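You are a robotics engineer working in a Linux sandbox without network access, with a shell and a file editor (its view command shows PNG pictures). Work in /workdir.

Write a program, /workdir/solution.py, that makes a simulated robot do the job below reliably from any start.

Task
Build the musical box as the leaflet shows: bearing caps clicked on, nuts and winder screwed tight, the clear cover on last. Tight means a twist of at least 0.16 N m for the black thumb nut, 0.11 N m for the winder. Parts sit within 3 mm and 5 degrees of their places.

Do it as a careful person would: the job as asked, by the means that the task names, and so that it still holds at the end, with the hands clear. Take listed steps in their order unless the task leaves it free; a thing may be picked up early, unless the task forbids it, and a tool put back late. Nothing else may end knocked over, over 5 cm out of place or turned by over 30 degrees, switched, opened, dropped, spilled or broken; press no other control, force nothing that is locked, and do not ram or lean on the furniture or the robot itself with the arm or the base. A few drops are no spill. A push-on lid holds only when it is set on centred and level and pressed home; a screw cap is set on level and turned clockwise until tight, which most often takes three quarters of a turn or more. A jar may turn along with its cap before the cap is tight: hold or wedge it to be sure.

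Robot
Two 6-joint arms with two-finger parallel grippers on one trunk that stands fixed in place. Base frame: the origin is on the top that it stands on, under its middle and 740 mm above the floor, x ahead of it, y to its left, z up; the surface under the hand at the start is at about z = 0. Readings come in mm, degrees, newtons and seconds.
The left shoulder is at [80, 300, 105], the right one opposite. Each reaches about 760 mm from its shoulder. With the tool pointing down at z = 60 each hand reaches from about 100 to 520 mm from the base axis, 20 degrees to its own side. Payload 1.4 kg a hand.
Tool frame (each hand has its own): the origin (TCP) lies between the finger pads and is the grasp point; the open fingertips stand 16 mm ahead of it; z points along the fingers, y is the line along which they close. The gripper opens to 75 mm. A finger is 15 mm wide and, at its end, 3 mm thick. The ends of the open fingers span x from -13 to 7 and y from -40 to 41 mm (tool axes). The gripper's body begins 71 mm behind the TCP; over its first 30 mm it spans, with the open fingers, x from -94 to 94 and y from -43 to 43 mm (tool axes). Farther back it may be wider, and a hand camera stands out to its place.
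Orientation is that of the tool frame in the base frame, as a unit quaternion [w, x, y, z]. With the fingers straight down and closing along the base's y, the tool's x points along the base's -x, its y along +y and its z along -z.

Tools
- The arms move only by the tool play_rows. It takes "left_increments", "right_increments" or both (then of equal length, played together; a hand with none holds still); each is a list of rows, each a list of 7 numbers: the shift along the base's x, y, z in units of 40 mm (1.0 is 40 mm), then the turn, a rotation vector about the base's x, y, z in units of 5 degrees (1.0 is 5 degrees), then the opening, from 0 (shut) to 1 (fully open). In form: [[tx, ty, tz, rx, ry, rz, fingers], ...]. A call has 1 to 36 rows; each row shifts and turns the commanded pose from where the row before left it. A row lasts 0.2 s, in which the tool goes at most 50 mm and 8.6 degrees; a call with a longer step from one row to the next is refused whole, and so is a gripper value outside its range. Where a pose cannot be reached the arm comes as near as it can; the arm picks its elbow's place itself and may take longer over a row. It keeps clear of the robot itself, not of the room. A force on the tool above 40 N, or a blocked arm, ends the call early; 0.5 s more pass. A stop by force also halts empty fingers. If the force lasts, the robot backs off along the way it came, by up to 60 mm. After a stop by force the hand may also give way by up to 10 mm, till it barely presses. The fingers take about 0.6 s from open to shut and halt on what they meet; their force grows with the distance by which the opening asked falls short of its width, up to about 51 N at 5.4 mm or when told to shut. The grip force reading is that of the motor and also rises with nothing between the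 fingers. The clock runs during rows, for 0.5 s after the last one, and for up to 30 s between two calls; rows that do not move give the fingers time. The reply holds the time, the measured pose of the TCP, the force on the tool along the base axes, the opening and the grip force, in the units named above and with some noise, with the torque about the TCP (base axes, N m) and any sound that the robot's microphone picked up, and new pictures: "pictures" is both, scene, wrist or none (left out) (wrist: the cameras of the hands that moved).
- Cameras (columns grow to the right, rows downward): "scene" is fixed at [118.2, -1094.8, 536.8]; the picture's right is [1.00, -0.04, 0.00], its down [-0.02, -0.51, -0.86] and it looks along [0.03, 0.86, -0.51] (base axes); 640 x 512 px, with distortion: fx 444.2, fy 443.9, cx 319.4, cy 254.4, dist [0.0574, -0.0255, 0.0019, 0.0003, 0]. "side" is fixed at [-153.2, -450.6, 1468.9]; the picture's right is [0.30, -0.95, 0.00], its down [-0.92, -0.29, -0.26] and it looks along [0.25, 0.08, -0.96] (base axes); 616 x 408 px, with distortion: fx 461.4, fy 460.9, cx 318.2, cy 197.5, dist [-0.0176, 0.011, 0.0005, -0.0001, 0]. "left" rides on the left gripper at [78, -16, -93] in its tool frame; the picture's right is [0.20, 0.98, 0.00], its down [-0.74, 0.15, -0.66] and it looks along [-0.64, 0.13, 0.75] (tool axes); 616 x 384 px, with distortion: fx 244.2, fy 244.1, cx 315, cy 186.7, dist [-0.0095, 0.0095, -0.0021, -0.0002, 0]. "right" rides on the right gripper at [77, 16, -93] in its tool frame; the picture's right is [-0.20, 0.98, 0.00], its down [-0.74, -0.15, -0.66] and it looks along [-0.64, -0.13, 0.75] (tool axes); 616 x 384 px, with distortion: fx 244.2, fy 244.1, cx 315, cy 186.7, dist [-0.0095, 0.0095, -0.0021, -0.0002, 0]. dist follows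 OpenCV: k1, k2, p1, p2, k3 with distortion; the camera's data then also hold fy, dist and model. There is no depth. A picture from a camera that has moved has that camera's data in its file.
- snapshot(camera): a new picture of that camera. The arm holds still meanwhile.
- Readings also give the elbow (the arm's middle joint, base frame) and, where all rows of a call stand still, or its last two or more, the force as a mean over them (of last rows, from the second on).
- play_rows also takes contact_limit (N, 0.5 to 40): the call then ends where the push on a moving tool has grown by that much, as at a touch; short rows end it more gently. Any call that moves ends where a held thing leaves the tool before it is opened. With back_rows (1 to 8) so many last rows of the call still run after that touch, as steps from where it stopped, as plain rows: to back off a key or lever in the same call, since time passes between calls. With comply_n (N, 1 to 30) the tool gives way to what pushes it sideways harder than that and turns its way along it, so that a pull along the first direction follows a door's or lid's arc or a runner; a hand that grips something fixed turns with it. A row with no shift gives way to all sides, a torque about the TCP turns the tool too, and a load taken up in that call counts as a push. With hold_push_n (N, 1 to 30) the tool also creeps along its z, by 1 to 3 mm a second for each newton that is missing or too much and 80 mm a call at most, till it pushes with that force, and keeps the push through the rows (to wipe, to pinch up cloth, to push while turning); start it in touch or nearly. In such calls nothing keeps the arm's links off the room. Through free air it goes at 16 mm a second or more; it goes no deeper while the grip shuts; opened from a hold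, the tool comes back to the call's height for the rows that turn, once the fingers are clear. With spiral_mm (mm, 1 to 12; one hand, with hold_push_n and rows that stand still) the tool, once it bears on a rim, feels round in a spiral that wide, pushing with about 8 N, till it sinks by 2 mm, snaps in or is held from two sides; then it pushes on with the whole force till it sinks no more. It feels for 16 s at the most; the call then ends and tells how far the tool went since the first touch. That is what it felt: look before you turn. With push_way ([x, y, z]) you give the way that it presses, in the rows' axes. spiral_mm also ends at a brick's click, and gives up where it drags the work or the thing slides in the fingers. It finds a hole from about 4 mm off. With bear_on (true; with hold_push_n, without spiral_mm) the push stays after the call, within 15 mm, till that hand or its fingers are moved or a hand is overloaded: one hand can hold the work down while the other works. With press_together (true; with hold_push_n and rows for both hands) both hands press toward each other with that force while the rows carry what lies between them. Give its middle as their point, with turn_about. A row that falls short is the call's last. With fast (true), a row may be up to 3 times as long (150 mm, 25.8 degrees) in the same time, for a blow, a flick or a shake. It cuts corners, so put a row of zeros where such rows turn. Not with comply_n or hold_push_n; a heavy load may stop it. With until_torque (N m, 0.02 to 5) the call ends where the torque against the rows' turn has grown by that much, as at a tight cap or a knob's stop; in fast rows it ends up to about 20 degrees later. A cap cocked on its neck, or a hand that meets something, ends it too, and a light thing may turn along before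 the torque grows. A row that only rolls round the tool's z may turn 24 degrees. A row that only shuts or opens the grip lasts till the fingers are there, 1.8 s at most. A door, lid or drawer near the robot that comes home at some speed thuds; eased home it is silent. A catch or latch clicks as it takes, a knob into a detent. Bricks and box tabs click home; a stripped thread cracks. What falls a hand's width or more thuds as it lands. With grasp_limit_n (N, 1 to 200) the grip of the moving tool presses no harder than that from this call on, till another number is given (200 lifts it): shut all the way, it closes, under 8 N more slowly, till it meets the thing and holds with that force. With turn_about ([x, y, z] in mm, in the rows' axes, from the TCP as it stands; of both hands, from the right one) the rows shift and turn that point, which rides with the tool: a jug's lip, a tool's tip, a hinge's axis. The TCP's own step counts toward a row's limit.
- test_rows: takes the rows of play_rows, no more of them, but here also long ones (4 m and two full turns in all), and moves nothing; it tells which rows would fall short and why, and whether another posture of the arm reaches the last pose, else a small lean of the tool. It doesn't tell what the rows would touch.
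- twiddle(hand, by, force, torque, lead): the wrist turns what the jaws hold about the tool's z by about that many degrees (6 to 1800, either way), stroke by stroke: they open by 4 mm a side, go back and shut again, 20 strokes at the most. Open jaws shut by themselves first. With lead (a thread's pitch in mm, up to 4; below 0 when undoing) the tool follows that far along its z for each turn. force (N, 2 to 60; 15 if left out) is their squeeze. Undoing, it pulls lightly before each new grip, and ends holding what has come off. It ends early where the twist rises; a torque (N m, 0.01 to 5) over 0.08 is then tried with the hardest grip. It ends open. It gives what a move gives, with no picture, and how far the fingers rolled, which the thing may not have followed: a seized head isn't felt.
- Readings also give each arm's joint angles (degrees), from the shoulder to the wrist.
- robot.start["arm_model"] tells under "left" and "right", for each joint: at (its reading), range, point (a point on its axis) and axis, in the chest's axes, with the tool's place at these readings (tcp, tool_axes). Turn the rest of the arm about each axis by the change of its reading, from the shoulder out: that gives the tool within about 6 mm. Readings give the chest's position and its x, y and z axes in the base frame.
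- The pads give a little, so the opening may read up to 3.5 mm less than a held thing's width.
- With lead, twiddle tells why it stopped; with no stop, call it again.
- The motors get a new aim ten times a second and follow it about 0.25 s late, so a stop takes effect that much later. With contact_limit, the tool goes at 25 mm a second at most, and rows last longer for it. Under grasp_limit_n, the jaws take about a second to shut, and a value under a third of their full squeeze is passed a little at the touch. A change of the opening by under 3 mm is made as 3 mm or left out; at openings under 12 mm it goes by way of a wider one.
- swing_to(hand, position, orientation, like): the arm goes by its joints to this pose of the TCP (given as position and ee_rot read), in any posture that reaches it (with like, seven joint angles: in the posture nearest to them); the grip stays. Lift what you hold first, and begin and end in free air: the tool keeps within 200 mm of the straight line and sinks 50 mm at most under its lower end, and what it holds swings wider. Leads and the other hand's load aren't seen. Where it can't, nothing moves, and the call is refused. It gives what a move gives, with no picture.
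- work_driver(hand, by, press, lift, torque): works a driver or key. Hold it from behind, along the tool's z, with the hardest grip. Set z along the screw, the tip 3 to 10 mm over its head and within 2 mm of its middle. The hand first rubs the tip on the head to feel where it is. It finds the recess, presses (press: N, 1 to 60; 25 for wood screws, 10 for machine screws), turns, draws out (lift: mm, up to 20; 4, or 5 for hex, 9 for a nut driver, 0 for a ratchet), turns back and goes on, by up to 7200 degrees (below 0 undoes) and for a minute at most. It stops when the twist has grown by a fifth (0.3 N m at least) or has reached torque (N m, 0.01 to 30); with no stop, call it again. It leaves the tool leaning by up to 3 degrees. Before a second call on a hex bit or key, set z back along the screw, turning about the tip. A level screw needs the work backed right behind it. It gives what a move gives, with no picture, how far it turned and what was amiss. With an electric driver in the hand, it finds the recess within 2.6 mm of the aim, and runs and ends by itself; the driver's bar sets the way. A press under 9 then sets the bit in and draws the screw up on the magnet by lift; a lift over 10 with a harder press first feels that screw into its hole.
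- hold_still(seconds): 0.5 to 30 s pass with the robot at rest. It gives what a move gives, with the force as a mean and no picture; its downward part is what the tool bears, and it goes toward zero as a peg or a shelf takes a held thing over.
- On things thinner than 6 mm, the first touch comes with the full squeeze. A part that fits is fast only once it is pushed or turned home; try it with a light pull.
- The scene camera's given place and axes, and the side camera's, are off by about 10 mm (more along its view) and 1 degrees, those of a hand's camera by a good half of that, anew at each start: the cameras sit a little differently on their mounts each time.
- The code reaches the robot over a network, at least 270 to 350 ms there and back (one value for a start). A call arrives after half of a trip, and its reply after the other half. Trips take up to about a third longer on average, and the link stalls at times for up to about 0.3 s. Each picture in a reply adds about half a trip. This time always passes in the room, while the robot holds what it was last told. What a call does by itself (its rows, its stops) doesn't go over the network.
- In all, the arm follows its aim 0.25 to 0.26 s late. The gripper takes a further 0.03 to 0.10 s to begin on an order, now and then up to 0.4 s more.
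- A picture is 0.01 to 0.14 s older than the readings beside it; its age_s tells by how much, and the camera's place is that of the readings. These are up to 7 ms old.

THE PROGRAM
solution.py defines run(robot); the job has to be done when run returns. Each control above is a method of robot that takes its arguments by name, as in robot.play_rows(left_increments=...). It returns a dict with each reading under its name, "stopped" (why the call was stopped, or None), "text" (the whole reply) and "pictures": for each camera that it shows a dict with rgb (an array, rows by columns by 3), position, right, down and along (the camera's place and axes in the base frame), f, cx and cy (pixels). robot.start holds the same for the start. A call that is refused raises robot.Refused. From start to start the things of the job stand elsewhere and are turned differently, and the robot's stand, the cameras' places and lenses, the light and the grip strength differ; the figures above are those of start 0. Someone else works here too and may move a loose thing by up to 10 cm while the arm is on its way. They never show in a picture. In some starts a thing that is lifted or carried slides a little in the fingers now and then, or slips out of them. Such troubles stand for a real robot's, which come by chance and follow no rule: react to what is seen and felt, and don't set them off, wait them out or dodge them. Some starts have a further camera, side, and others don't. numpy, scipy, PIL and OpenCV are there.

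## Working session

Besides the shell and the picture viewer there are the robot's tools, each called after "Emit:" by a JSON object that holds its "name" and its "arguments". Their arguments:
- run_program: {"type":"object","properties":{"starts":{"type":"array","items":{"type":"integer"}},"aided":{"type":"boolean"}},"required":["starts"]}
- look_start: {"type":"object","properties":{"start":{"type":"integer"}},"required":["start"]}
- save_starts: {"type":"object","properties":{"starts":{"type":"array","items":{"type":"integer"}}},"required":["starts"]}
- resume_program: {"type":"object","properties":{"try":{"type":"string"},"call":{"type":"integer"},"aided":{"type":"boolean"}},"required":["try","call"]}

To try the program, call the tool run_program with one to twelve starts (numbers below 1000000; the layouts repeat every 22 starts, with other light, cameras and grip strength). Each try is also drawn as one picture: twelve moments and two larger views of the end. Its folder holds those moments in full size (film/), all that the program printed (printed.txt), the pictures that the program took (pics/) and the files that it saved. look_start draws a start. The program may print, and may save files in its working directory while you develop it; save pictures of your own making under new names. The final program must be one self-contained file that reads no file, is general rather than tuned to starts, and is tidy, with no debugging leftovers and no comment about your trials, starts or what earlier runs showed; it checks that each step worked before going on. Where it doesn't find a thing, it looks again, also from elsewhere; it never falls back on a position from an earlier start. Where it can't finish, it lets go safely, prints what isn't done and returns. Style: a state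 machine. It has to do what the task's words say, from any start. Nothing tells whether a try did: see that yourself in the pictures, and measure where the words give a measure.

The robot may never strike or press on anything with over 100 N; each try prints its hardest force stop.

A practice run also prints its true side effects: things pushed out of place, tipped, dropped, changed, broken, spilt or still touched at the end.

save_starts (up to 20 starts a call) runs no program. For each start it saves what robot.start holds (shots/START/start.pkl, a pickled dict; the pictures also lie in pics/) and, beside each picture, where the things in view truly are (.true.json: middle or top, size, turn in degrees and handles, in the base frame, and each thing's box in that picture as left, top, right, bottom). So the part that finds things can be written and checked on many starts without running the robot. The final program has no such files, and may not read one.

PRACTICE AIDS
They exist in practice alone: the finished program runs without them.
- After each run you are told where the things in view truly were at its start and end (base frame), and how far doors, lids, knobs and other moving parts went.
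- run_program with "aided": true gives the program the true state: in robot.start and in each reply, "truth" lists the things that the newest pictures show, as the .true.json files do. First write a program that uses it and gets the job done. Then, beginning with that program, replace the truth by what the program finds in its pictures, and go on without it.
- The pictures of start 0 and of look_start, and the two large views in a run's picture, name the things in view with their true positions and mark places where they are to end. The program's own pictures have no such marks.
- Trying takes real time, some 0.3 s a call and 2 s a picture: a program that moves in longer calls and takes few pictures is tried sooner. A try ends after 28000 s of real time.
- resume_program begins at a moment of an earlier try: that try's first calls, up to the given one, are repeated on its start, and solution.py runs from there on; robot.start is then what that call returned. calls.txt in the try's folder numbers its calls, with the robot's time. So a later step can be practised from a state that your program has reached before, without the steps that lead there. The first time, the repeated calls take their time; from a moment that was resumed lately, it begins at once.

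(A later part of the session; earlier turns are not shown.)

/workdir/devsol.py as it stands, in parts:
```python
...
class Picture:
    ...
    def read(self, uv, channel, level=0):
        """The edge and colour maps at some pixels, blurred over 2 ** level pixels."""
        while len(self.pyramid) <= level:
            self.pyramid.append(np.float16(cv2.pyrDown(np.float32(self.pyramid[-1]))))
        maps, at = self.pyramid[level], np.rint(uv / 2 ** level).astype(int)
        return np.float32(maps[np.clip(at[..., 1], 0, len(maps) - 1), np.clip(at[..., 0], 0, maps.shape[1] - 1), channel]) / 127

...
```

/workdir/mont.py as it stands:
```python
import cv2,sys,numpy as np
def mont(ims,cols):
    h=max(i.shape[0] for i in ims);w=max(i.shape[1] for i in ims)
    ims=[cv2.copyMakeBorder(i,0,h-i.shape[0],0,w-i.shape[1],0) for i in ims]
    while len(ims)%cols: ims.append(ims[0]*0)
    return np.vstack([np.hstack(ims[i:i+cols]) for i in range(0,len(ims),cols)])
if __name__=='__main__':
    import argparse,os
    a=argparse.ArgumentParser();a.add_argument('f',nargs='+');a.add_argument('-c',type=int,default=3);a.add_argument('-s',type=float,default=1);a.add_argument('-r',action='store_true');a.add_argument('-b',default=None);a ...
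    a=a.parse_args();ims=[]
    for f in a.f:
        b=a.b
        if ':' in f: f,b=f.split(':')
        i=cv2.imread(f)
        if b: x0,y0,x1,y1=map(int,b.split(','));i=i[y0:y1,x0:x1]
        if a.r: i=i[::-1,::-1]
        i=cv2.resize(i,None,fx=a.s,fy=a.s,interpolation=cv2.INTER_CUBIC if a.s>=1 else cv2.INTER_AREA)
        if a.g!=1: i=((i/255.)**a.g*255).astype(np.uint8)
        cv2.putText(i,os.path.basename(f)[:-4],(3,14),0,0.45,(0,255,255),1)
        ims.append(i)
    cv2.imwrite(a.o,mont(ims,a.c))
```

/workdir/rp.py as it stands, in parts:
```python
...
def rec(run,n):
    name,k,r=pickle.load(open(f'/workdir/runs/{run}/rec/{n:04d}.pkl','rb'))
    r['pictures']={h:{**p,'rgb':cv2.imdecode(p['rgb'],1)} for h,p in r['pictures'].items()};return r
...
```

```bash
cd /workdir; cat s.sh; ls -d runs/* 2>/dev/null | tail -3; ls | head -80; cat rp.py | head -80
```

```text
s () 
{ 
    awk -v a="$2" -v b="$3" '/^#[0-9]+ /{n=substr($1,2)+0} n>=a&&n<=b' runs/$1/log.txt | grep -v "wide\|spot" | cut -c1-${4:-210}
}
runs/035_start65
runs/035_start72
runs/035_start90
__pycache__
at.sh
ba2.py
ba_base.py
cal.py
cal2.py
cal3.py
capstat.py
cov.py
dbg.py
dev.json
dev.py
devhook.py
devsol.py
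dump.py
dv.py
e1.py
e2.py
ed.py
exp1.py
exp2.py
exp3.py
exp4.py
exp5.py
exp6.py
fing.py
fing2.py
fing3.py
fm.py
hz.py
lg.sh
m2.log
m2.py
mk.sh
mock.py
mock2.py
mont.py
old
p1.py
p2.py
parts.py
pics
rep.py
resurvey.py
rp.py
runs
rv.py
s.sh
shots
sk1.py
slips.py
solution.py
src
st1.py
st2.py
start0
sv.py
t1.py
t10.py
t11.py
t12.py
t13.py
t14.py
t15.py
t16.py
t17.py
t18.py
t19.py
t2.py
t20.py
t21.py
t22.py
t23.py
t24.py
t3.py
t4.py
t5.py
t6.py
t7.py
# replay helpers: exec(open('rp.py').read())
import glob,os,pickle,sys
_src=''.join(open(f).read() for f in sorted(glob.glob('/workdir/src/[a-y]_*.py')))+open('/workdir/devhook.py').read()
import types
devsol=types.ModuleType('devsol');sys.modules['devsol']=devsol;exec(compile(_src,'devsol','exec'),devsol.__dict__)
globals().update({k:v for k,v in devsol.__dict__.items() if not k.startswith('__')})
devsol.log=lambda *a:print(*a) if VERB[0] else None
devsol.show=lambda *a,**k:None
VERB=[False]
def rec(run,n):
    name,k,r=pickle.load(open(f'/workdir/runs/{run}/rec/{n:04d}.pkl','rb'))
    r['pictures']={h:{**p,'rgb':cv2.imdecode(p['rgb'],1)} for h,p in r['pictures'].items()};return r
def job_at(run,n):
    ms=sorted(glob.glob(f'/workdir/runs/{run}/marks/*.pkl'),key=os.path.getmtime);m=[f for f in ms if int(os.path.basename(f)[:4])<=n][-1]
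    return load_mark(m)
def pic(job,run,n):
    r=rec(run,n);h=list(r['pictures'])[0];arm=[a for a in job.arms if a.name==h][0]
    for a in job.arms: a.note(r)
    return Picture(r['pictures'][h],arm)
def crop(picture,items,r=None,size=400,text=''):
    uv=picture.pixels(apply(items[0][1],items[0][0].corners));c=(uv.max(0)+uv.min(0))/2;r=r or float(np.clip((uv.max(0)-uv.min(0)).max()*.75,45,260));sc=size/2/r
    A=np.array([[sc,0,size/2-sc*c[0]],[0,sc,size/2-sc*c[1]]])
    im=cv2.warpAffine(picture.rgb[:,:,::-1],A,(size,size),flags=cv2.INTER_CUBIC);im=((im/255.)**.8*255).astype(np.uint8)
    for (sh,T,*o),col in zip(items,[(255,0,255),(0,255,255),(0,0,255),(255,128,0)]*9):
        if o and o[0] is None: continue
        for u,v in Outline(picture,sh,T,o[0] if o else ()).uv@A[:,:2].T+A[:,2]: cv2.circle(im,(int(u+.5),int(v+.5)),0,col,-1)
    cv2.putText(im,text,(4,14),0,.5,(0,255,255),1);return im
from mont import mont
class Stop(BaseException): pass
class Replay:
    """Feeds recorded replies; raises Stop after the picture of call `until` was used."""
    Refused=type('Refused',(Exception,),{})
    def __init__(s,run,n,until): s.run,s.n,s.until=run,n,until
    def test_rows(s,**k): return {'text':''}
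    def play_rows(s,**k):
        if s.n>=s.until: raise Stop
        s.n+=1
        while not os.path.exists(f'/workdir/runs/{s.run}/rec/{s.n:04d}.pkl'): s.n+=1
        devsol.DEV['calls']=s.n;return rec(s.run,s.n)
def replay(run,frm,until):
    ms=sorted(glob.glob(f'/workdir/runs/{run}/marks/*.pkl'),key=os.path.getmtime);m=[f for f in ms if int(os.path.basename(f)[:4])<=frm][-1]
    job=load_mark(m);name=os.path.basename(m)[:-4];n=int(name[:4]);R=Replay(run,n,until);devsol.mark=lambda *a:None
    k=n
    while k>0 and not os.path.exists(f'/workdir/runs/{run}/rec/{k:04d}.pkl'): k-=1
    for a in job.arms:
        a.robot=R
        if k: a.note(rec(run,k))
    try: job.run(State[name[5:].upper()])
    except Stop: pass
    return job
def overlay(p,B,sc=2,only=None):
    im=cv2.resize(p.rgb[:,:,::-1],None,fx=sc,fy=sc,interpolation=cv2.INTER_CUBIC);im=((im/255.)**.8*255).astype(np.uint8)
    for b in B.bodies:
        if b.T is not None and b.name!='leaflet' and (only is None or b.name in only):
            T,H=B.expect(p,b)
            for u,v in (Outline(p,b.shape,T,B.blockers(p,b)).uv+.5)*sc: cv2.circle(im,(int(u),int(v)),0,(255,0,255) if b is B.base else (0,0,255) if b.holder else (255,255,0),-1)
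    return im
def zoom(p,B,box,sc=6,only=None):
    x0,y0,x1,y1=box
    im=cv2.resize(p.rgb[y0:y1,x0:x1,::-1],None,fx=sc,fy=sc,interpolation=cv2.INTER_CUBIC);im=((im/255.)**.8*255).astype(np.uint8)
    for b in B.bodies:
        if b.T is not None and b.name!='leaflet' and (only is None or b.name in only):
            T,H=B.expect(p,b)
            for u,v in (Outline(p,b.shape,T,B.blockers(p,b)).uv+.5-(x0,y0))*sc: cv2.circle(im,(int(u),int(v)),1,(255,0,255) if b is B.base else (0,255,0) if b.holder else (255,255,0),-1)
    return im
```

```bash
cd /workdir; ls runs/035_start62/fit | grep -E '^(0?10[37]|0?11[2369]|0?121)' ; cat mont.py; python - <<'EOF'
import glob,cv2,numpy as np
fs=[f for n in (107,112,113,116,119,121) for f in sorted(glob.glob(f'/workdir/runs/035_start62/fit/*{n}_*cap*.jpg'))[:1]]
print(fs)
ims=[cv2.resize(cv2.imread(f),(330,330)) for f in fs]
while len(ims)%3: ims.append(np.zeros_like(ims[0]))
cv2.imwrite('/workdir/v/a.png',np.vstack([np.hstack(ims[i:i+3]) for i in range(0,len(ims),3)]))
EOF
```

```text
103_36_cap.jpg
107_37_cap.jpg
112_38_cap.jpg
112_39_base.jpg
112_40_cylinder_rest.jpg
113_41_cap.jpg
116_42_cap.jpg
119_43_cap.jpg
119_44_base.jpg
119_45_base.jpg
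121_46_cap.jpg
121_47_base.jpg
import cv2,sys,numpy as np
def mont(ims,cols):
    h=max(i.shape[0] for i in ims);w=max(i.shape[1] for i in ims)
    ims=[cv2.copyMakeBorder(i,0,h-i.shape[0],0,w-i.shape[1],0) for i in ims]
    while len(ims)%cols: ims.append(ims[0]*0)
    return np.vstack([np.hstack(ims[i:i+cols]) for i in range(0,len(ims),cols)])
if __name__=='__main__':
    import argparse,os
    a=argparse.ArgumentParser();a.add_argument('f',nargs='+');a.add_argument('-c',type=int,default=3);a.add_argument('-s',type=float,default=1);a.add_argument('-r',action='store_true');a.add_argument('-b',default=None);a.add_argument('-o',default='v/a.png');a.add_argument('-g',type=float,default=1)
    a=a.parse_args();ims=[]
    for f in a.f:
        b=a.b
        if ':' in f: f,b=f.split(':')
        i=cv2.imread(f)
        if b: x0,y0,x1,y1=map(int,b.split(','));i=i[y0:y1,x0:x1]
        if a.r: i=i[::-1,::-1]
        i=cv2.resize(i,None,fx=a.s,fy=a.s,interpolation=cv2.INTER_CUBIC if a.s>=1 else cv2.INTER_AREA)
        if a.g!=1: i=((i/255.)**a.g*255).astype(np.uint8)
        cv2.putText(i,os.path.basename(f)[:-4],(3,14),0,0.45,(0,255,255),1)
        ims.append(i)
    cv2.imwrite(a.o,mont(ims,a.c))
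['/workdir/runs/035_start62/fit/107_37_cap.jpg', '/workdir/runs/035_start62/fit/112_38_cap.jpg', '/workdir/runs/035_start62/fit/113_41_cap.jpg', '/workdir/runs/035_start62/fit/116_42_cap.jpg', '/workdir/runs/035_start62/fit/119_43_cap.jpg', '/workdir/runs/035_start62/fit/121_46_cap.jpg']
```

View /workdir/v/a.png

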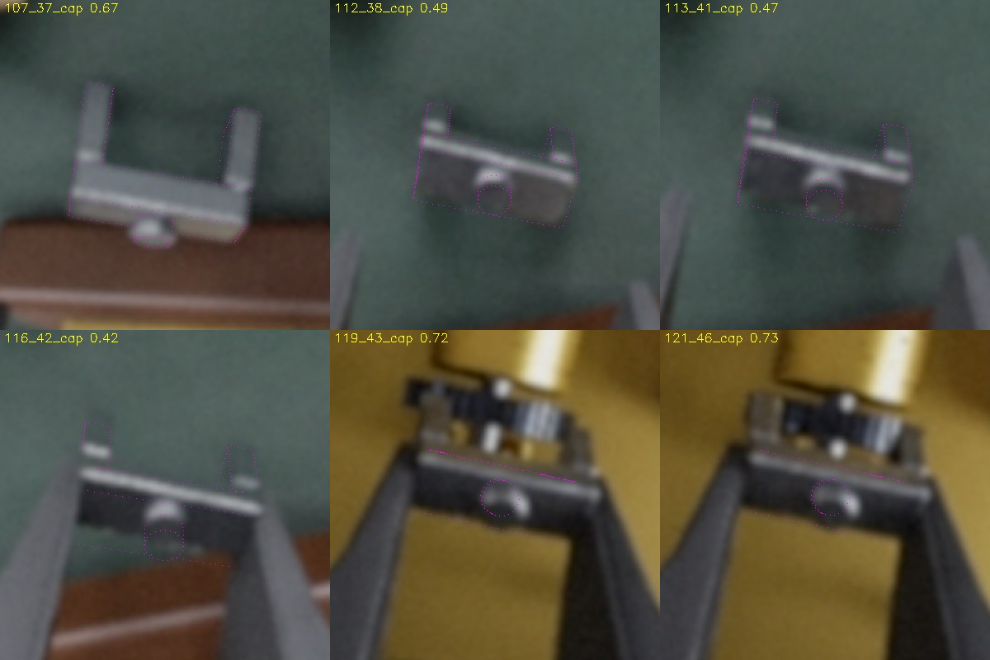

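```bash
cd /workdir; python - <<'EOF'
import glob,cv2,numpy as np
fs=['/workdir/runs/035_start62/fit/'+n for n in ('119_44_base.jpg','121_47_base.jpg')]
ims=[cv2.imread(f) for f in fs];print([i.shape for i in ims])
ims=[cv2.resize(i,(600,600)) for i in ims]
cv2.imwrite('/workdir/v/a.png',np.hstack(ims))
EOF
. ./s.sh; s 035_start62 128 175 170 | grep -v "^#" | head -70
```

```text
[(400, 400, 3), (400, 400, 3)]
      off [ 0.31  2.2  28.27] tilt 0.2
    meas cap sup 0.72 share 0.40 surp 0.8 [0.37 1.   0.  ] [-0.2   0.04 -1.19  0.08 -0.05  0.06]
    meas base sup 0.50 share 0.46 surp 2.1 [] [ 1.19 -0.06  0.27  0.16  0.1   0.07]
      off [-0.31  1.88 17.26] tilt 0.1
    meas cap sup 0.72 share 0.40 surp 0.7 [0.36 1.   0.  ] [-0.17  0.1  -0.96  0.27 -0.02  0.09]
    meas base sup 0.54 share 0.46 surp 4.7 [] [-1.01 -0.72  0.42 -0.05 -0.09 -0.02]
    meas base sup 0.54 share 0.47 surp 0.8 [] [-0.91 -0.95  0.57 -0.12 -0.5   0.03]
      off [-1.57  2.44 13.73] tilt 0.5
      off [ 0.03  2.03 15.24] tilt 0.2
      off [ 0.57  1.55 15.55] tilt 0.2
      off [ 0.75 -0.17  7.47] tilt 0.1
      off [-0.89 -0.9   0.39] tilt 0.4
      off [-1.87 -1.   -0.56] tilt 1.1
== VERIFY cap  [call 138, setbacks 1, cpu 76, rss 354]
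    meas base sup 0.50 share 0.53 surp 3.6 [] [ 0.28  0.89  0.92  0.14  0.68 -0.05]
    insp [ 1.09 -1.38  5.58  1.08  0.78 -2.69] [(0.46, np.float64(0.55), 0.14)]
    meas base sup 0.58 share 0.44 surp 1.1 [] [-0.76  0.   -0.42  0.2  -0.1  -0.04]
    insp [ 0.85 -1.66  2.32 -1.4   0.48 -2.02] [(0.4, np.float64(0.38), 0.13), (0.36, np.float64(0.69), 0.16)]
    meas base sup 0.56 share 0.51 surp 1.4 [] [-0.8   0.86  0.36 -0.    0.17 -0.03]
    insp [ 0.71 -1.66  1.94 -1.53  0.54 -2.1 ] [(0.44, np.float64(0.42), 0.14), (0.37, np.float64(0.68), 0.16), (0.2, np.float64(0.63), 0.02)]
    meas base sup 0.61 share 0.24 surp 2.5 [] [-1.06 -1.13  0.22 -0.38 -0.05  0.17]
    insp [-0.18 -0.75 -3.25 -0.83 -1.19 -0.13] [(0.35, np.float64(0.49), 0.13), (0.34, np.float64(0.58), 0.06), (0.23, np.float64(0.7), 0.05), (0.33, np.float64(0.35), 0.
!! SETBACK it is not to be seen in its place @ verify
== RECOVER cap  [call 146, setbacks 2, cpu 78, rss 354]
== LOCATE cap  [call 147, setbacks 2, cpu 78, rss 354]
== SEARCH cap  [call 147, setbacks 2, cpu 78, rss 354]
    meas base sup 0.55 share 0.80 surp 2.9 [] [-0.38 -0.6  -0.25  0.09 -0.38  0.02]
    meas cover sup 0.58 share 0.51 surp 2.2 [0.46 0.95 0.41] [ 1.78  1.95 -0.18 -0.11 -0.49  0.34]
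    meas base sup 0.54 share 0.65 surp 1.9 [] [-0.54 -0.57 -0.8   0.12 -0.11 -0.2 ]
    meas cover sup 0.53 share 0.71 surp 4.2 [0.6  0.97 0.6 ] [ 3.47  1.14 -1.71 -0.81  0.34 -0.52]
    meas base sup 0.53 share 0.32 surp 1.4 [] [-0.39  0.67  0.16  0.02  0.07  0.15]
    meas cover sup 0.49 share 0.86 surp 2.4 [0.51 0.99 0.4 ] [-1.06 -2.56 -1.18  0.12  0.05 -0.48]
    meas base sup 0.56 share 0.20 surp 0.7 [] [ 0.03 -0.08 -0.31 -0.02 -0.07  0.02]
    meas cover sup 0.53 share 0.51 surp 2.1 [0.51 0.98 0.31] [ 0.98  0.32 -0.4   0.26 -0.26  0.27]
    meas base sup 0.55 share 0.22 surp 2.5 [] [ 0.64 -2.16 -0.47 -0.24 -0.26  0.37]
    meas cover sup 0.56 share 0.67 surp 2.3 [0.42 0.93 0.43] [-0.2  -0.49 -0.87 -0.04  0.61 -0.24]
    SEEK False 32 guesses 5 s
        0.09 True [358.45 191.22  27.18] up [-0.  1. -0.]
        0.09 False [365.35 192.82  12.64] up [-0.27  0.62  0.74]
        0.08 True [367.91 188.46  25.54] up [-0.31  0.   -0.95]
        0.08 True [374.1  188.67  13.5 ] up [-1. -0. -0.]
    meas base sup 0.70 share 0.23 surp 1.4 [] [ 0.43 -0.61  0.46 -0.09  0.08 -0.02]
    meas base sup 0.70 share 0.26 surp 2.5 [] [-0.03 -1.23  0.39 -0.1   0.31  0.25]
    meas base sup 0.62 share 0.24 surp 2.7 [] [-1.35  0.46 -0.16 -0.15  0.15  0.26]
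    SEEK True 32 guesses 8 s
        0.23 True [304.49 189.22  83.18] up [ 0. -0.  1.]
        0.23 True [304.88 189.69  83.47] up [-0. -0.  1.]
        0.12 True [305.61 191.36  80.38] up [-0.  1. -0.]
        0.12 False [307.1  201.25  67.92] up [-0.97  0.24  0.04]
== PLAN cap  [call 169, setbacks 2, cpu 105, rss 354]
   leg GRASP left 0 last part at [304.49 189.22  72.58] cpu 0.0
== GRASP cap  [call 169, setbacks 2, cpu 105, rss 354]
    meas cap sup 0.68 share 0.82 surp 1.2 [0.63 1.   0.  ] [ 0.7  -2.34  0.71 -0.17  0.3  -1.84]
    meas base sup 0.55 share 0.60 surp 2.0 [] [-0.33  1.19 -0.76  0.14  0.07  0.06]
```

View /workdir/v/a.png

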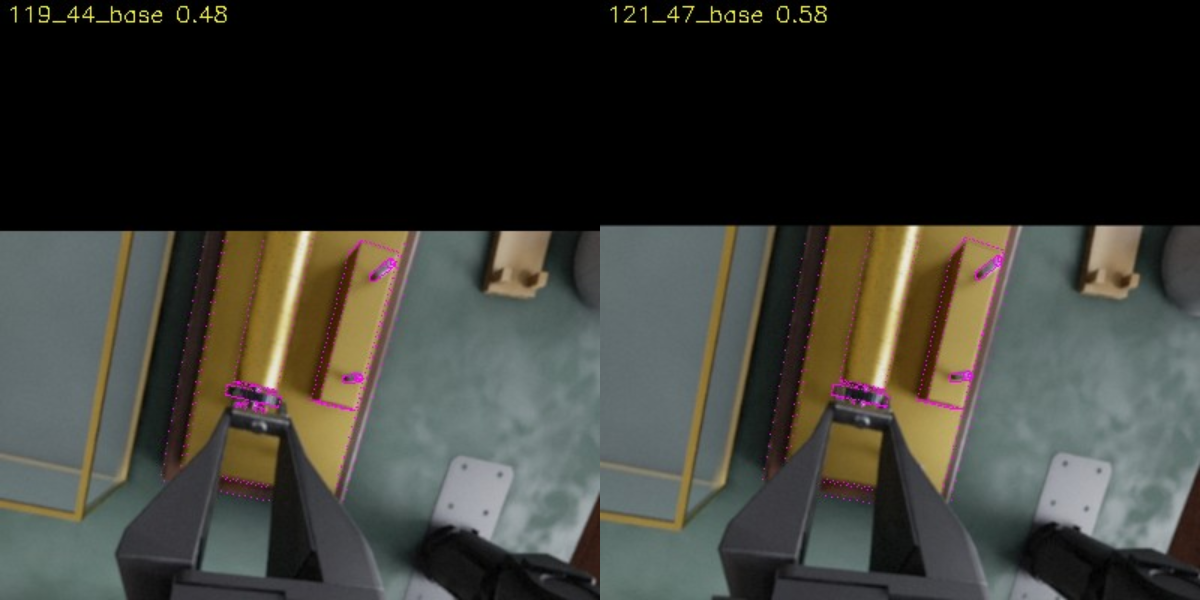

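```bash
cd /workdir; . ./s.sh; s 035_start62 133 139 190; echo ......; s 035_start62 169 200 190 | head -60
```

```text
#133 t258 l n6 [-0.5 -1.  -8.4  0.1  0.2 -0. ] conta=6.0 -> p [301.3, 209.1, 96.3] F [-0.1, -1.6, 0.7] M [0.01, 0.0, 0.02] gap 26.0 53.1  
      off [ 0.75 -0.17  7.47] tilt 0.1
#134 t260 l n6 [ -0.1  -0.1 -10.4   0.   -0.    0. ] conta=6.0 -> p [299.8, 208.5, 89.1] F [0.2, 0.7, 0.5] M [-0.03, 0.03, 0.01] gap 26.0 52.8 STOP row 6 (left hand): the force on the tool c
      off [-0.89 -0.9   0.39] tilt 0.4
#135 t262 l n10 [ -0.1  -0.1 -17.9   0.   -0.    0. ] conta=14 -> p [298.9, 208.8, 88.0] F [-0.9, 3.8, 1.6] M [0.01, 0.06, -0.07] gap 26.0 53.0 STOP row 5 (left hand): the force on the tool 
      off [-1.87 -1.   -0.56] tilt 1.1
#136 t266 l n13 [ -0.2  -0.2 -23.4   0.   -0.    0. ] conta=25 -> p [298.9, 199.5, 85.8] F [-0.3, 0.4, 0.7] M [-0.02, -0.01, 0.02] gap 26.0 53.2 STOP row 13 (left hand): the force on the too
#137 t267 l n2 [0. 0. 0. 0. 0. 0.]  -> p [299.1, 200.4, 84.3] F [-0.2, -0.2, 0.3] M [0.01, 0.03, -0.02] gap 33.0 0.1  
#138 t268 l n3 [ 0.2  0.2 29.9 -0.   0.  -0. ] pictu=wrist -> p [300.9, 201.3, 114.3] F [0.2, -0.1, -1.4] M [-0.01, -0.03, -0.02] gap 33.0 0.1  
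== VERIFY cap  [call 138, setbacks 1, cpu 76, rss 354]
    meas base sup 0.50 share 0.53 surp 3.6 [] [ 0.28  0.89  0.92  0.14  0.68 -0.05]
    insp [ 1.09 -1.38  5.58  1.08  0.78 -2.69] [(0.46, np.float64(0.55), 0.14)]
......
#169 t338 r n10 [ -0.3   7.4  -0.8  -3.3  -5.8 -70. ] pictu=wrist -> p [294.7, 182.4, 145.6] F [-0.2, -0.8, -0.2] M [-0.02, 0.0, 0.01] gap 0.0 40.7  
    meas base sup 0.62 share 0.24 surp 2.7 [] [-1.35  0.46 -0.16 -0.15  0.15  0.26]
    SEEK True 32 guesses 8 s
        0.23 True [304.49 189.22  83.18] up [ 0. -0.  1.]
        0.23 True [304.88 189.69  83.47] up [-0. -0.  1.]
        0.12 True [305.61 191.36  80.38] up [-0.  1. -0.]
        0.12 False [307.1  201.25  67.92] up [-0.97  0.24  0.04]
== PLAN cap  [call 169, setbacks 2, cpu 105, rss 354]
   leg GRASP left 0 last part at [304.49 189.22  72.58] cpu 0.0
== GRASP cap  [call 169, setbacks 2, cpu 105, rss 354]
#171 t352 r n20 [-120.  -646.2   24.4    4.5   22.5  -88.4]  -> p [176.1, -464.9, 170.6] F [0.1, -0.9, 0.7] M [-0.02, -0.01, -0.03] gap 0.0 40.6  
#175 t359 l n20 [ 123.1 -273.1  -41.9   10.4    5.6 -139.4] pictu=wrist -> p [298.6, 190.8, 129.2] F [-0.3, -0.4, 0.1] M [0.01, -0.03, 0.01] gap 40.9 0.1  
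    meas cap sup 0.68 share 0.82 surp 1.2 [0.63 1.   0.  ] [ 0.7  -2.34  0.71 -0.17  0.3  -1.84]
    meas base sup 0.55 share 0.60 surp 2.0 [] [-0.33  1.19 -0.76  0.14  0.07  0.06]
#176 t360 l n2 [ -1.3   2.2 -11.9   0.4  -0.   -2. ] pictu=wrist -> p [297.7, 193.7, 116.2] F [1.0, -0.2, 0.6] M [-0.03, 0.02, 0.0] gap 40.9 0.0  
    meas cap sup 0.66 share 0.80 surp 1.0 [0.48 1.   0.  ] [-0.15 -0.36  0.19 -0.14  0.08  0.14]
#177 t363 l n5 [ -0.4  -0.8 -18.   -0.1  -0.3   0.3] conta=5.0 -> p [296.0, 192.2, 99.3] F [0.6, -0.5, -0.3] M [0.02, -0.01, -0.01] gap 40.9 0.1  
#178 t364 l n1 [0. 0. 0. 0. 0. 0.]  -> p [296.6, 192.4, 98.8] F [-0.9, -0.5, 1.2] M [-0.03, -0.03, -0.03] gap 26.0 53.1  
#179 t366 l n4 [ 0.4  0.5 45.   0.   0.   0. ] pictu=wrist -> p [295.7, 193.4, 142.4] F [-0.4, 0.1, -0.1] M [0.01, -0.01, 0.01] gap 26.0 53.7  
    meas cap sup 0.63 share 0.64 surp 1.8 [0.3 1.  0. ] [ 0.35  0.11  0.36 -0.45  0.65 -0.07]
== PLAN cap  [call 179, setbacks 2, cpu 107, rss 354]
   leg INSERT left * last part at [301.24 191.15 116.17] cpu 0.0
== INSERT cap  [call 179, setbacks 2, cpu 107, rss 354]
#182 t373 l n25 [  3.8  18.  -40.7 -10.2   1.  178.2] pictu=wrist -> p [299.4, 210.3, 103.3] F [0.3, 0.7, -0.3] M [0.01, -0.02, 0.0] gap 26.0 52.9  
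      off [-0.22  0.84 28.6 ] tilt 0.2
    meas cap sup 0.55 share 0.69 surp 1.9 [0.15 0.93 0.91] [-0.3   0.05  0.34  0.36  0.19  0.05]
    meas base sup 0.63 share 0.36 surp 2.1 [] [ 0.09 -0.39  1.36 -0.25  0.19  0.09]
#183 t375 l n2 [ 0.4  1.5 -2.3 -0.6 -0.1  0.3] conta=15.0 -> p [300.3, 211.5, 100.4] F [0.0, 0.6, 0.4] M [-0.02, 0.0, -0.03] gap 26.0 52.9  
      off [ 0.44  2.08 25.49] tilt 0.3
#184 t376 l n3 [-0.5 -0.5 -8.4 -0.2 -0.1 -0.3] conta=8.0 pictu=wrist -> p [299.5, 211.4, 91.7] F [0.8, 0.0, -0.1] M [0.02, -0.03, -0.01] gap 26.0 53.1  
      off [-0.14  1.97 16.88] tilt 0.3
    meas cap sup 0.65 share 0.64 surp 1.8 [0.15 1.   0.  ] [-0.25 -0.04 -0.04 -0.16  0.15 -0.17]
    meas base sup 0.63 share 0.34 surp 2.1 [] [ 0.03 -0.51 -0.13  0.04 -0.01  0.14]
#185 t378 l n2 [ 0.3 -1.1 -1.7  0.2  0.1  0.4] conta=15.0 -> p [299.0, 210.7, 90.8] F [0.5, -0.3, 0.1] M [0.01, 0.03, -0.03] gap 26.0 53.3  
      off [-0.79  1.68 15.91] tilt 0.2
#186 t379 l n2 [ 0.8 -0.4 -0.8  0.2 -0.   0.1] conta=15.0 -> p [300.5, 210.1, 89.2] F [0.3, 0.7, 1.0] M [0.04, -0.02, 0.01] gap 26.0 53.1  
      off [ 0.78  1.1  14.32] tilt 0.2
#187 t380 l n2 [-0.7  0.2  0.8  0.2  0.1  0.1] conta=15.0 -> p [299.8, 210.3, 89.4] F [-0.2, -0.6, 1.0] M [0.03, -0.02, -0.02] gap 26.0 52.6  
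      off [ 0.02  1.42 14.45] tilt 0.2
#188 t382 l n5 [-0.1 -0.8 -7.4 -0.2  0.   0.1] conta=6.0 -> p [300.1, 209.8, 83.0] F [-1.3, 0.5, -0.1] M [0.02, 0.06, -0.01] gap 26.0 52.8  
      off [0.23 0.97 8.02] tilt 0.5
#189 t384 l n6 [ -0.1  -0.1 -11.    0.   -0.   -0. ] conta=6.0 -> p [299.6, 208.1, 77.0] F [-1.4, 0.0, -3.4] M [0.03, -0.06, -0.01] gap 26.0 53.1 STOP row 5 (left hand): the force on the too
      off [-0.14 -0.92  2.12] tilt 0.3
#190 t386 l n2 [0. 0. 0. 0. 0. 0.]  -> p [300.7, 208.8, 77.5] F [0.6, -0.3, -0.5] M [0.02, -0.01, -0.03] gap 33.0 0.0  
#191 t387 l n3 [ 0.3  0.3 30.  -0.   0.   0. ] pictu=wrist -> p [300.5, 208.9, 107.5] F [0.2, -0.3, 0.5] M [-0.01, 0.01, 0.01] gap 33.0 0.1  
== VERIFY cap  [call 191, setbacks 2, cpu 108, rss 354]
    meas base sup 0.63 share 0.33 surp 2.1 [] [-0.36 -0.76  0.76 -0.19  0.15 -0.09]
    insp [-0.04 -0.73  1.63  0.88 -0.66 -0.64] [(0.63, np.float64(0.38), 0.58)]
#193 t392 l n17 [   6.    -9.2   12.4    4.6  -16.2 -119. ] pictu=wrist -> p [307.1, 200.6, 119.1] F [-0.8, 0.1, 0.1] M [0.01, 0.03, 0.0] gap 33.0 0.1  
    meas base sup 0.62 share 0.52 surp 1.5 [] [-0.08 -0.28 -0.38 -0.09 -0.23 -0.12]
    insp [-0.47 -1.02  1.11 -2.14  1.94 -0.92] [(0.63, np.float64(0.39), 0.59), (0.68, np.float64(0.7), 0.69)]
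#195 t397 l n13 [-15.2  -1.1   1.   -3.3   6.7 -90.4] pictu=wrist -> p [291.6, 199.7, 119.9] F [-0.8, 0.4, -0.4] M [-0.02, -0.01, 0.0] gap 33.0 0.1  
    meas base sup 0.63 share 0.50 surp 3.5 [] [-1.26  0.09 -0.96  0.09  0.65 -0.09]
    insp [-0.66 -1.05  1.12 -2.65  2.38 -0.54] [(0.61, np.float64(0.35), 0.58), (0.68, np.float64(0.7), 0.69), (0.63, np.float64(0.72), 0.6)]
#197 t402 l n17 [ -1.2   4.9  -2.6 -14.6 -32.8 116.9] pictu=wrist -> p [290.7, 203.9, 117.3] F [0.7, -0.6, -1.6] M [-0.03, 0.01, 0.01] gap 33.0 0.1  
    meas base sup 0.61 share 0.37 surp 1.6 [] [ 0.54  0.61 -0.28  0.1   0.09 -0.1 ]
    insp [-0.6  -0.78  1.06 -2.3   1.78  0.19] [(0.6, np.float64(0.35), 0.58), (0.65, np.float64(0.74), 0.69), (0.62, np.float64(0.72), 0.6), (0.56, np.float64(0.68), 0.53)]
    JUDGE NEXT_STEP [-0.6  -0.78  1.06] misfit [0.99 1.06 2.91]
== NEXT_STEP cap  [call 197, setbacks 2, cpu 111, rss 354]
== LOCATE cap  [call 197, setbacks 0, cpu 111, rss 354]
```

```bash
cd /workdir; ls runs/035_start62/rec | sed -n 105,135p | tr '\n' ' '; OMP_NUM_THREADS=1 python - <<'EOF'
exec(open('rp.py').read())
ims=[]
for n in (116,121,129,138,179,184):
    r=rec('035_start62',n)
    if not r['pictures']: print(n,'none');continue
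    p=list(r['pictures'].values())[0]['rgb']
    im=cv2.resize(p[130:290,235:395,::-1],None,fx=2.5,fy=2.5,interpolation=cv2.INTER_CUBIC);im=((im/255.)**.7*255).astype(np.uint8)
    cv2.putText(im,str(n),(4,14),0,.5,(0,255,255),1);ims.append(im)
cv2.imwrite('v/a.png',mont(ims,3))
EOF
```

```text
0177.pkl 0178.pkl 0179.pkl 0182.pkl 0183.pkl 0184.pkl 0185.pkl 0186.pkl 0187.pkl 0188.pkl 0189.pkl 0190.pkl 0191.pkl 0193.pkl 0195.pkl 0197.pkl 0203.pkl 0205.pkl 0206.pkl 0207.pkl 0208.pkl 0209.pkl 0210.pkl 0216.pkl 0217.pkl 0218.pkl 0219.pkl 0220.pkl 0222.pkl 0225.pkl 0226.pkl 
```

View /workdir/v/a.png

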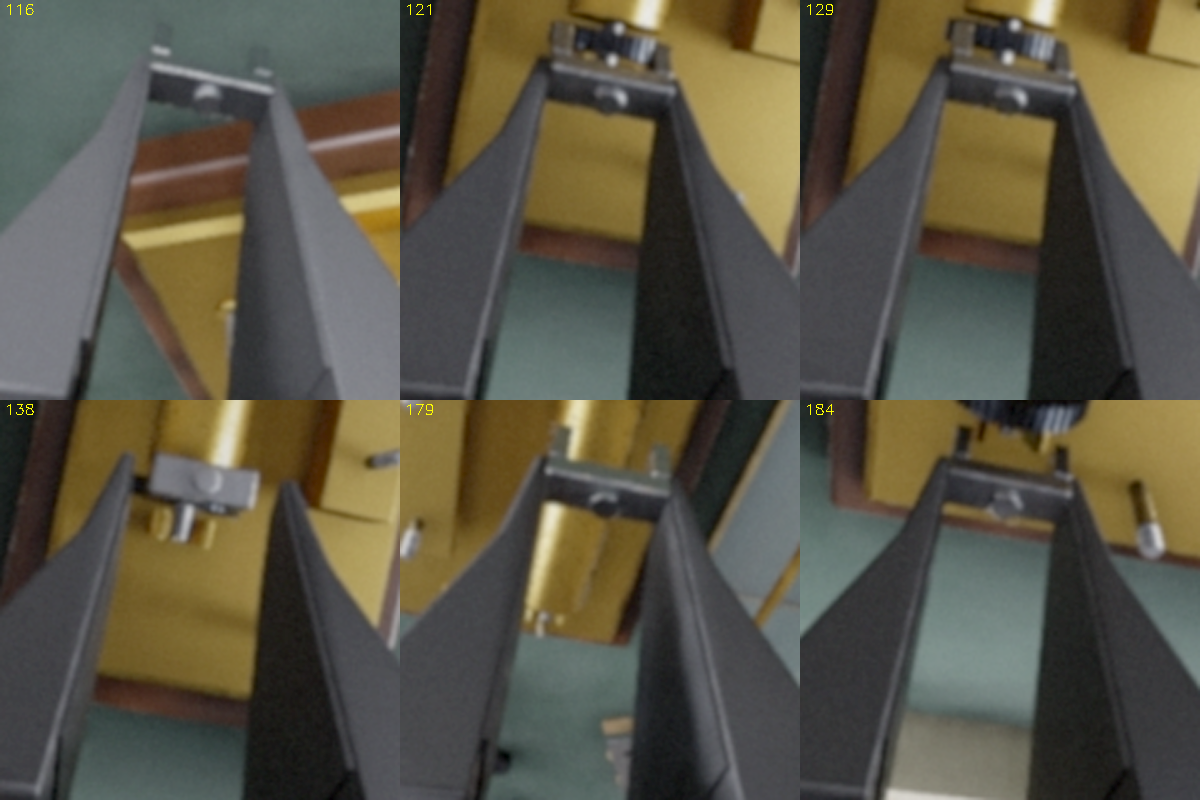

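```bash
cd /workdir; cat src/i_eyes.py; sed -n 1,227p src/e_belief.py
```

```text
# ---------------------------------------------------------------- keeping track of things

ON_TABLE = variance(4, 4, 0.2, 0.3, 0.3, 5)
NUDGED = variance(0.4, 0.4, 0.05, 0.02, 0.02, 0.15)
IN_HAND = variance(1.0, 0.3, 0.5, 1.0, 1.5, 1.0)
SLIDING = variance(0.6, 0.05, 0.6, 0.2, 1.5, 0.2)
SLID = variance(4, 0.3, 4, 2, 12, 8)
ON_BASE = variance(0.7, 0.7, 5, 2.5, 2.5, 4)
MOST_MISSES = 2
END_FOR_END = {"cylinder": (shift(-4) @ HALF[1], lambda *view: likeness(*view, ["black"])[0]), "comb": (shift(0.7) @ HALF[1], hole_contrast)}


class Eyes(Finder):
    """Keeps the belief in step with what the hands' cameras show. misses counts the pictures in a row that lacked the base."""

    def __init__(self, belief):
        super().__init__(belief)
        self.table, self.misses = Table(belief), 0

    def look(self, arm):
        picture = arm.picture()
        self.table.note(picture)
        return picture

    def see_base(self, picture):
        """Measures the base. Tells if it shows where it is believed to be."""
        belief = self.belief
        fit = belief.measure(picture, belief.base)
        if fit.share > 0.07 and (fit.support < 0.42 or fit.surprise > 4.5):
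            belief.doubt(picture.arm)
            belief.loosen(belief.base, ON_TABLE / 4)
            fit = belief.measure(picture, belief.base)
        seen = fit.share > 0.07 and fit.support > 0.38
        if seen:
            belief.learn(fit)
        self.misses = 0 if seen else self.misses + (fit.share > 0.07)
        if self.misses > MOST_MISSES:
            raise Setback("the base is not where it was")
        return seen

    def see_load(self, picture, body):
        """Measures how a body sits in the fingers, where it may have slid. Tells if it shows there."""
        belief = self.belief
        belief.loosen(body, SLIDING)
        fit, wide = belief.measure(picture, body), belief.measure(picture, body, spread=SLID)
        if wide.support - 0.02 * wide.surprise ** 2 > fit.support + 0.05 or fit.support < min(0.42, wide.support - 0.1):
            belief.loosen(body, SLID)
            fit = wide
        seen = fit.share > 0.15 and fit.support > 0.38
        if seen:
            belief.learn(fit)
            self.check_ends(picture, body)
        return seen

    def see_lying(self, picture, body, least=0.6):
        """Measures a body where it is believed to lie. Tells if it is there."""
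        fit = self.belief.measure(picture, body)
        seen = fit.merit() > least * LOOKS[body.name].least
        if seen:
            self.belief.learn(fit)
        return seen

    def see_around(self, picture, point, reach, but):
        """Measures the things within some reach of a point."""
        for other in self.belief.placed(but):
            loose = other.name != "leaflet" and other.holder is None and other.seat is None
            if loose and other.shape.distance(apply(inv(other.T), [point]))[0] < reach:
                if other is self.belief.base:
                    self.see_base(picture)
                else:
                    self.belief.loosen(other, ON_TABLE / 4)
                    self.see_lying(picture, other, 0.9)

    def watch(self, picture, body):
        """Measures the body that is about to be taken, and looks for it nearby if it isn't there."""
        if not self.see_lying(picture, body):
            self.belief.lose(body)
            self.find([body], [picture], lambda places: np.linalg.norm(places - body.last, axis=1) < 150)
            raise Setback("it is not where it was")
        self.check_ends(picture, body)
        self.check_stance(picture, body)

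    def watch_again(self, arm, body):
        """Watches a body from nearer by, unless it is hidden from there."""
        picture = self.look(arm)
        if Outline(picture, body.shape, self.belief.expect(picture, body)[0], self.belief.blockers(picture, body)).share > 0.45:
            self.watch(picture, body)

    def check_ends(self, picture, body):
        """Makes sure that the cylinder's gear and the comb's holes are on the side where they are believed to be."""
        if body.name in END_FOR_END:
            turned, mark_shows = END_FOR_END[body.name]
            T, others = self.belief.expect(picture, body)[0], self.belief.blockers(picture, body)
            if mark_shows(picture, body.shape, T @ turned, others) > mark_shows(picture, body.shape, T, others) + 0.25:
                self.belief.put(body, body.T @ turned, IN_HAND * 9 if body.holder else ON_TABLE + variance(0, 0, 2, 1, 1, 0), body.holder)
                raise Setback("it is the other way round")

    def check_stance(self, picture, body):
        """Makes sure that a cap has not toppled, which leaves it much the same outline."""
        if body.name == "cap" and body.T[2, 2] > 0.9:
            T, camera, others = self.belief.expect(picture, body)[0], self.belief.camera(picture), self.belief.blockers(picture, body)

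            def rate(guess, spread):
                fit = Fit(picture, CAP, guess, spread, others, search(CAP, spread, (picture, guess, others)))
                return fit.support + fit.merit()

            standing = rate(T, variance(2, 2, 0.5, 1, 1, 4))
            for twin in HALF:
                lying = lying_at(camera, T, CAP, turn(2, bearing(body.T[:, 0])) @ twin @ CAP_LYING)
                if rate(inv(camera) @ lying, variance(3, 0.5, 3, 1, 6, 1)) > standing + 0.15:
                    self.belief.put(body, lying, ON_TABLE)
                    raise Setback("it has toppled")

    def inspect(self, picture, body, views):
        """Where a body that was set on the base is seen to be, in the base's frame; None if it doesn't show there.

        The picture joins the earlier views of it."""
        self.see_base(picture)
        views.append((picture, self.belief.expect(picture, body)[0], self.belief.blockers(picture, body)))
        move, fits = settle(body.shape, body.own(ON_BASE), VIEW_ERROR / 3, *views)
        shown = [fit.support > 0.4 and likeness(fit.picture, body.shape, fit.T, fit.others)[0] > 0.15 for fit in fits if fit.share > 0.15]
        return body.seat @ twist(move) if sum(shown) > 0.4 * len(shown) else None


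# ---------------------------------------------------------------- what is believed: a Kalman filter over the arms' errors and the things' poses

def variance(*sigmas):
    return np.diag(np.square(np.array(sigmas, float)))


class Body:
    """A thing with its pose: in the base frame, or in the tool's frame while an arm holds it.

    slot and scale are where the filter keeps the pose's error, and how much larger than its model the thing looks.
    seat is its pose on the base once it is set there; last is where it was when it was lost."""

    def __init__(self, name, shape, slot, scale):
        self.name, self.shape, self.slot, self.scale = name, shape, slot, scale
        self.T = self.holder = self.seat = self.last = None

    def own(self, spread):
        """A spread along the base's axes, or about the pads of the arm that holds the body, in the body's own frame."""
        turned = adjoint(inv(self.T) @ shift(*(PAD if self.holder else self.T[:3, 3])))
        return turned @ spread @ turned.T


class Belief:
    """Each arm has errors of its joints' zeros, a sag, errors of its camera's mount and of its own stand,
    and a rest that holds near one posture only."""

    JOINTS, MOUNT, LOCAL, STAND = slice(0, 9), slice(9, 15), slice(15, 21), slice(21, 27)
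    ARM_SPREAD = variance(0.8, 1.0, 1.2, 2.5, 2.0, 3.0, 0.5, 0.5, 0.5, 7, 5, 7, 0.4, 0.4, 0.4,
                          0.6, 0.6, 0.6, 0.2, 0.2, 0.2, 9, 5, 5, 0.7, 0.8, 0.1)

    def __init__(self):
        self.x, self.P = np.zeros(0), np.zeros((0, 0))
        self.bodies, self.base = [], None

    def allot(self, spread):
        slot = slice(len(self.x), len(self.x) + len(spread))
        self.x, self.P = np.pad(self.x, (0, len(spread))), np.pad(self.P, (0, len(spread)))
        self.P[slot, slot] = spread
        return slot

    def add(self, name, shape):
        self.bodies.append(Body(name, shape, self.allot(np.zeros((6, 6))), self.allot(variance(0.25 / shape.radius))))
        return self.bodies[-1]

    def put(self, body, T, spread, holder=None):
        """Forgets what was known of a body's pose."""
        body.T, body.holder, body.seat = T, holder, None
        self.P[body.slot], self.P[:, body.slot] = 0, 0
        self.loosen(body, spread)

    def loosen(self, body, spread):
        self.P[body.slot, body.slot] += body.own(spread)

    def lose(self, body):
        """The body's place is no longer known."""
        if body.T is not None:
            body.last = apply(self.where(body), body.shape.centre)
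        body.T = body.holder = body.seat = None

    def placed(self, but=None):
        """The bodies whose places are known."""
        return [body for body in self.bodies if body is not but and body.T is not None and (body.seat is None or self.base.T is not None)]

    def seat(self, body, seat):
        """The body now sits on the base, at this pose in the base's frame."""
        self.put(body, self.base.T @ seat, np.zeros((6, 6)))
        body.seat = seat

    def merge(self, body):
        """The body now counts as a piece of the base."""
        self.base.shape = self.base.shape.joined(body.shape, body.seat)
        self.bodies.remove(body)

    def doubt(self, arm):
        """Allows that an arm is farther off in its posture than is usual."""
        local = self.part(arm, self.LOCAL)
        self.P[local, local] += variance(3, 3, 3, 1, 1, 1)

    def part(self, arm, which):
        return slice(arm.slot.start + which.start, arm.slot.start + which.stop)

    @staticmethod
    def joint_errors(q):
        """How each joint's error follows from the zeros and the sag in the posture q."""
        frames = links(q, 1)
        out = about(2, q[0])[:, 0]
        ahead = [(apply(frames[-1], (-30, 0, -100)) - frames[i][:3, 3]) @ out for i in (1, 2, 3)]
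        return np.c_[np.eye(6), np.pad(np.diag(ahead) / 400, ((1, 2), (0, 0)))]

    def true_joints(self, arm, q):
        return q + self.joint_errors(q) @ self.x[arm.slot][self.JOINTS]

    def stand(self, arm):
        return arm.foot @ twist(self.x[arm.slot][self.STAND]) @ inv(arm.foot)

    def tool(self, arm, q):
        """Where the tool truly is when the joints read q."""
        return self.stand(arm) @ links(self.true_joints(arm, q), arm.side)[-1] @ twist(self.x[arm.slot][self.LOCAL])

    def reading_for(self, arm, T):
        """The joint readings at which the tool truly is at T."""
        true = joints_for(inv(self.stand(arm)) @ T @ inv(twist(self.x[arm.slot][self.LOCAL])), arm.side)
        q = true
        for _ in range(2):
            q = q + true - self.true_joints(arm, q)
        return q

    def rough_readings(self, arm, T):
        """The same for an array of poses, to half a degree."""
        return joints_for(inv(self.stand(arm)) @ T, arm.side) - self.x[arm.slot][:6]

    def mount(self, arm):
        return twist(self.x[arm.slot][self.MOUNT]) @ arm.mount

    def camera(self, picture):
        return self.tool(picture.arm, picture.joints) @ self.mount(picture.arm)

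    def where(self, body):
        if body.seat is not None:
            return self.base.T @ body.seat
        return body.T if body.holder is None else self.tool(body.holder, body.holder.joints) @ body.T

    def travel(self, arm, q):
        """The arm is now in the posture q: the farther it went, the less of the local error holds."""
        kept = math.exp(-np.abs((q - arm.believed_at) * (1, 1, 1, 0.7, 0.7, 0.4)).max() / 30)
        local = self.part(arm, self.LOCAL)
        self.x[local] *= kept
        self.P[local] *= kept
        self.P[:, local] *= kept
        self.P[local, local] += (1 - kept * kept) * self.ARM_SPREAD[self.LOCAL, self.LOCAL]
        arm.believed_at = q

    def drift(self, arm, q, T):
        """How the errors of an arm in the posture q move a frame T that is thought to ride with its tool."""
        H = np.zeros((6, len(self.x)))
        frames = links(self.true_joints(arm, q), arm.side)
        axes = np.array([f[:3, a] * s for f, a, s in zip(frames, (2, 1, 1, 1, 0, 2), (arm.side, 1, 1, 1, -arm.side, -arm.side))])
        screws = np.c_[np.cross([f[:3, 3] for f in frames[:6]], axes) * math.pi / 180, axes].T
        H[:, self.part(arm, self.STAND)] = adjoint(inv(T) @ arm.foot)
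        H[:, self.part(arm, self.JOINTS)] = adjoint(inv(T) @ self.stand(arm)) @ screws @ self.joint_errors(q)
        H[:, self.part(arm, self.LOCAL)] = adjoint(inv(T) @ self.tool(arm, q))
        return H

    def expect(self, picture, body):
        """A body's pose as the camera should see it, and how that depends on the state."""
        arm = picture.arm
        if body.holder is arm:
            in_tool, H = body.T, np.zeros((6, len(self.x)))
        else:
            T = self.where(body)
            in_tool, H = inv(self.tool(arm, picture.joints)) @ T, -self.drift(arm, picture.joints, T)
            if body.holder is not None:
                H += self.drift(body.holder, body.holder.joints, T)
        seen = inv(self.mount(arm)) @ in_tool
        ray = inv(seen)[:3, 3] - body.shape.centre
        H[:, self.part(arm, self.MOUNT)] = -adjoint(inv(in_tool))
        H[:, body.slot], H[:3, body.scale.start] = np.eye(6), ray
        return seen @ shift(*ray * self.x[body.scale]), H

    def blockers(self, picture, but=None):
        """All that may hide something in the picture, placed in the camera's frame."""
        arm = picture.arm
        from_tool, from_world = inv(self.mount(arm)), inv(self.camera(picture))
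        found = hand_at(from_tool, picture.gap)[:3]
        found += [(body.shape, from_tool @ body.T if body.holder is arm else from_world @ self.where(body)) for body in self.placed(but)]
        for holder in {body.holder for body in self.bodies} - {None, arm}:
            found += hand_at(from_world @ holder.tool, holder.gap)
        return found

    def unexplained(self, picture):
        """The pixels that show nothing known."""
        return np.max([picture.silhouette(*blocker) for blocker in self.blockers(picture)], 0) == 0

    def measure(self, picture, body, pinned=None, spread=None):
        """Fits a body to a picture near where it is expected.

        pinned tells to how many mm its line of sight is known; spread takes the place of what the filter knows."""
        self.travel(picture.arm, picture.joints)
        T, H = self.expect(picture, body)
        spread = H @ self.P @ H.T if spread is None else body.own(spread)
        if pinned:
            across = np.linalg.svd([inv(T)[:3, 3] - body.shape.centre])[2][1:] @ adjoint(shift(*-body.shape.centre))[:3]
            spread -= spread @ across.T @ np.linalg.solve(across @ spread @ across.T + pinned ** 2 * np.eye(2), across @ spread)
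        others = self.blockers(picture, body)
        fit = Fit(picture, body.shape, T, spread, others, search(body.shape, spread, (picture, T, others)))
        fit.H = H
        return fit

    def update(self, H, information, pull):
        PH = self.P @ H.T
        gain = PH @ np.linalg.inv(np.eye(len(H)) + information @ H @ PH)
        self.x += gain @ pull
        self.P -= gain @ information @ PH.T
        self.P = (self.P + self.P.T) / 2
        for body in self.bodies:
            if body.T is not None:
                body.T = body.T @ twist(self.x[body.slot])
            self.x[body.slot] = 0

    def learn(self, fit):
        """Takes a fit in, allowing for the models' own errors."""
        sight = inv(fit.T)[:3, 3]
        rough = variance(0.12, 0.12, 0.12, 0.08, 0.08, 0.08)
        rough[:3, :3] += np.outer(sight, sight) * 0.003 ** 2
        self.update(fit.H, *fit.softened(rough))

    def feel(self, arm, point, height, sigma=0.35):
        """Takes in that a point of the tool, or of its load if it has one, touches something that high."""
        H = self.drift(arm, arm.joints, shift(*point))[2:3]
        if arm.load is not None:
            H[:, arm.load.slot] = adjoint(inv(shift(*point)) @ self.where(arm.load))[2]
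        self.update(H, np.eye(1) / sigma ** 2, np.array([height - point[2]]) / sigma ** 2)

    def see_fingers(self, picture):
        """Finds how the camera sits on its mount from where the open fingers show."""
        lines = FingerLines(picture.gap)
        T, H = inv(self.mount(picture.arm)), np.zeros((6, len(self.x)))
        H[:, self.part(picture.arm, self.MOUNT)] = -np.eye(6)
        spread = H @ self.P @ H.T
        fits = [Fit(picture, lines, T, spread, (), search(lines, spread * wider, (picture, T, ()))) for wider in (1, 1.5, 2.5)]
        fit = max(fits, key=lambda f: f.support)
        fit.H = H
        if fit.support > 0.6:
            self.learn(fit)
        return fit.support > 0.6
```

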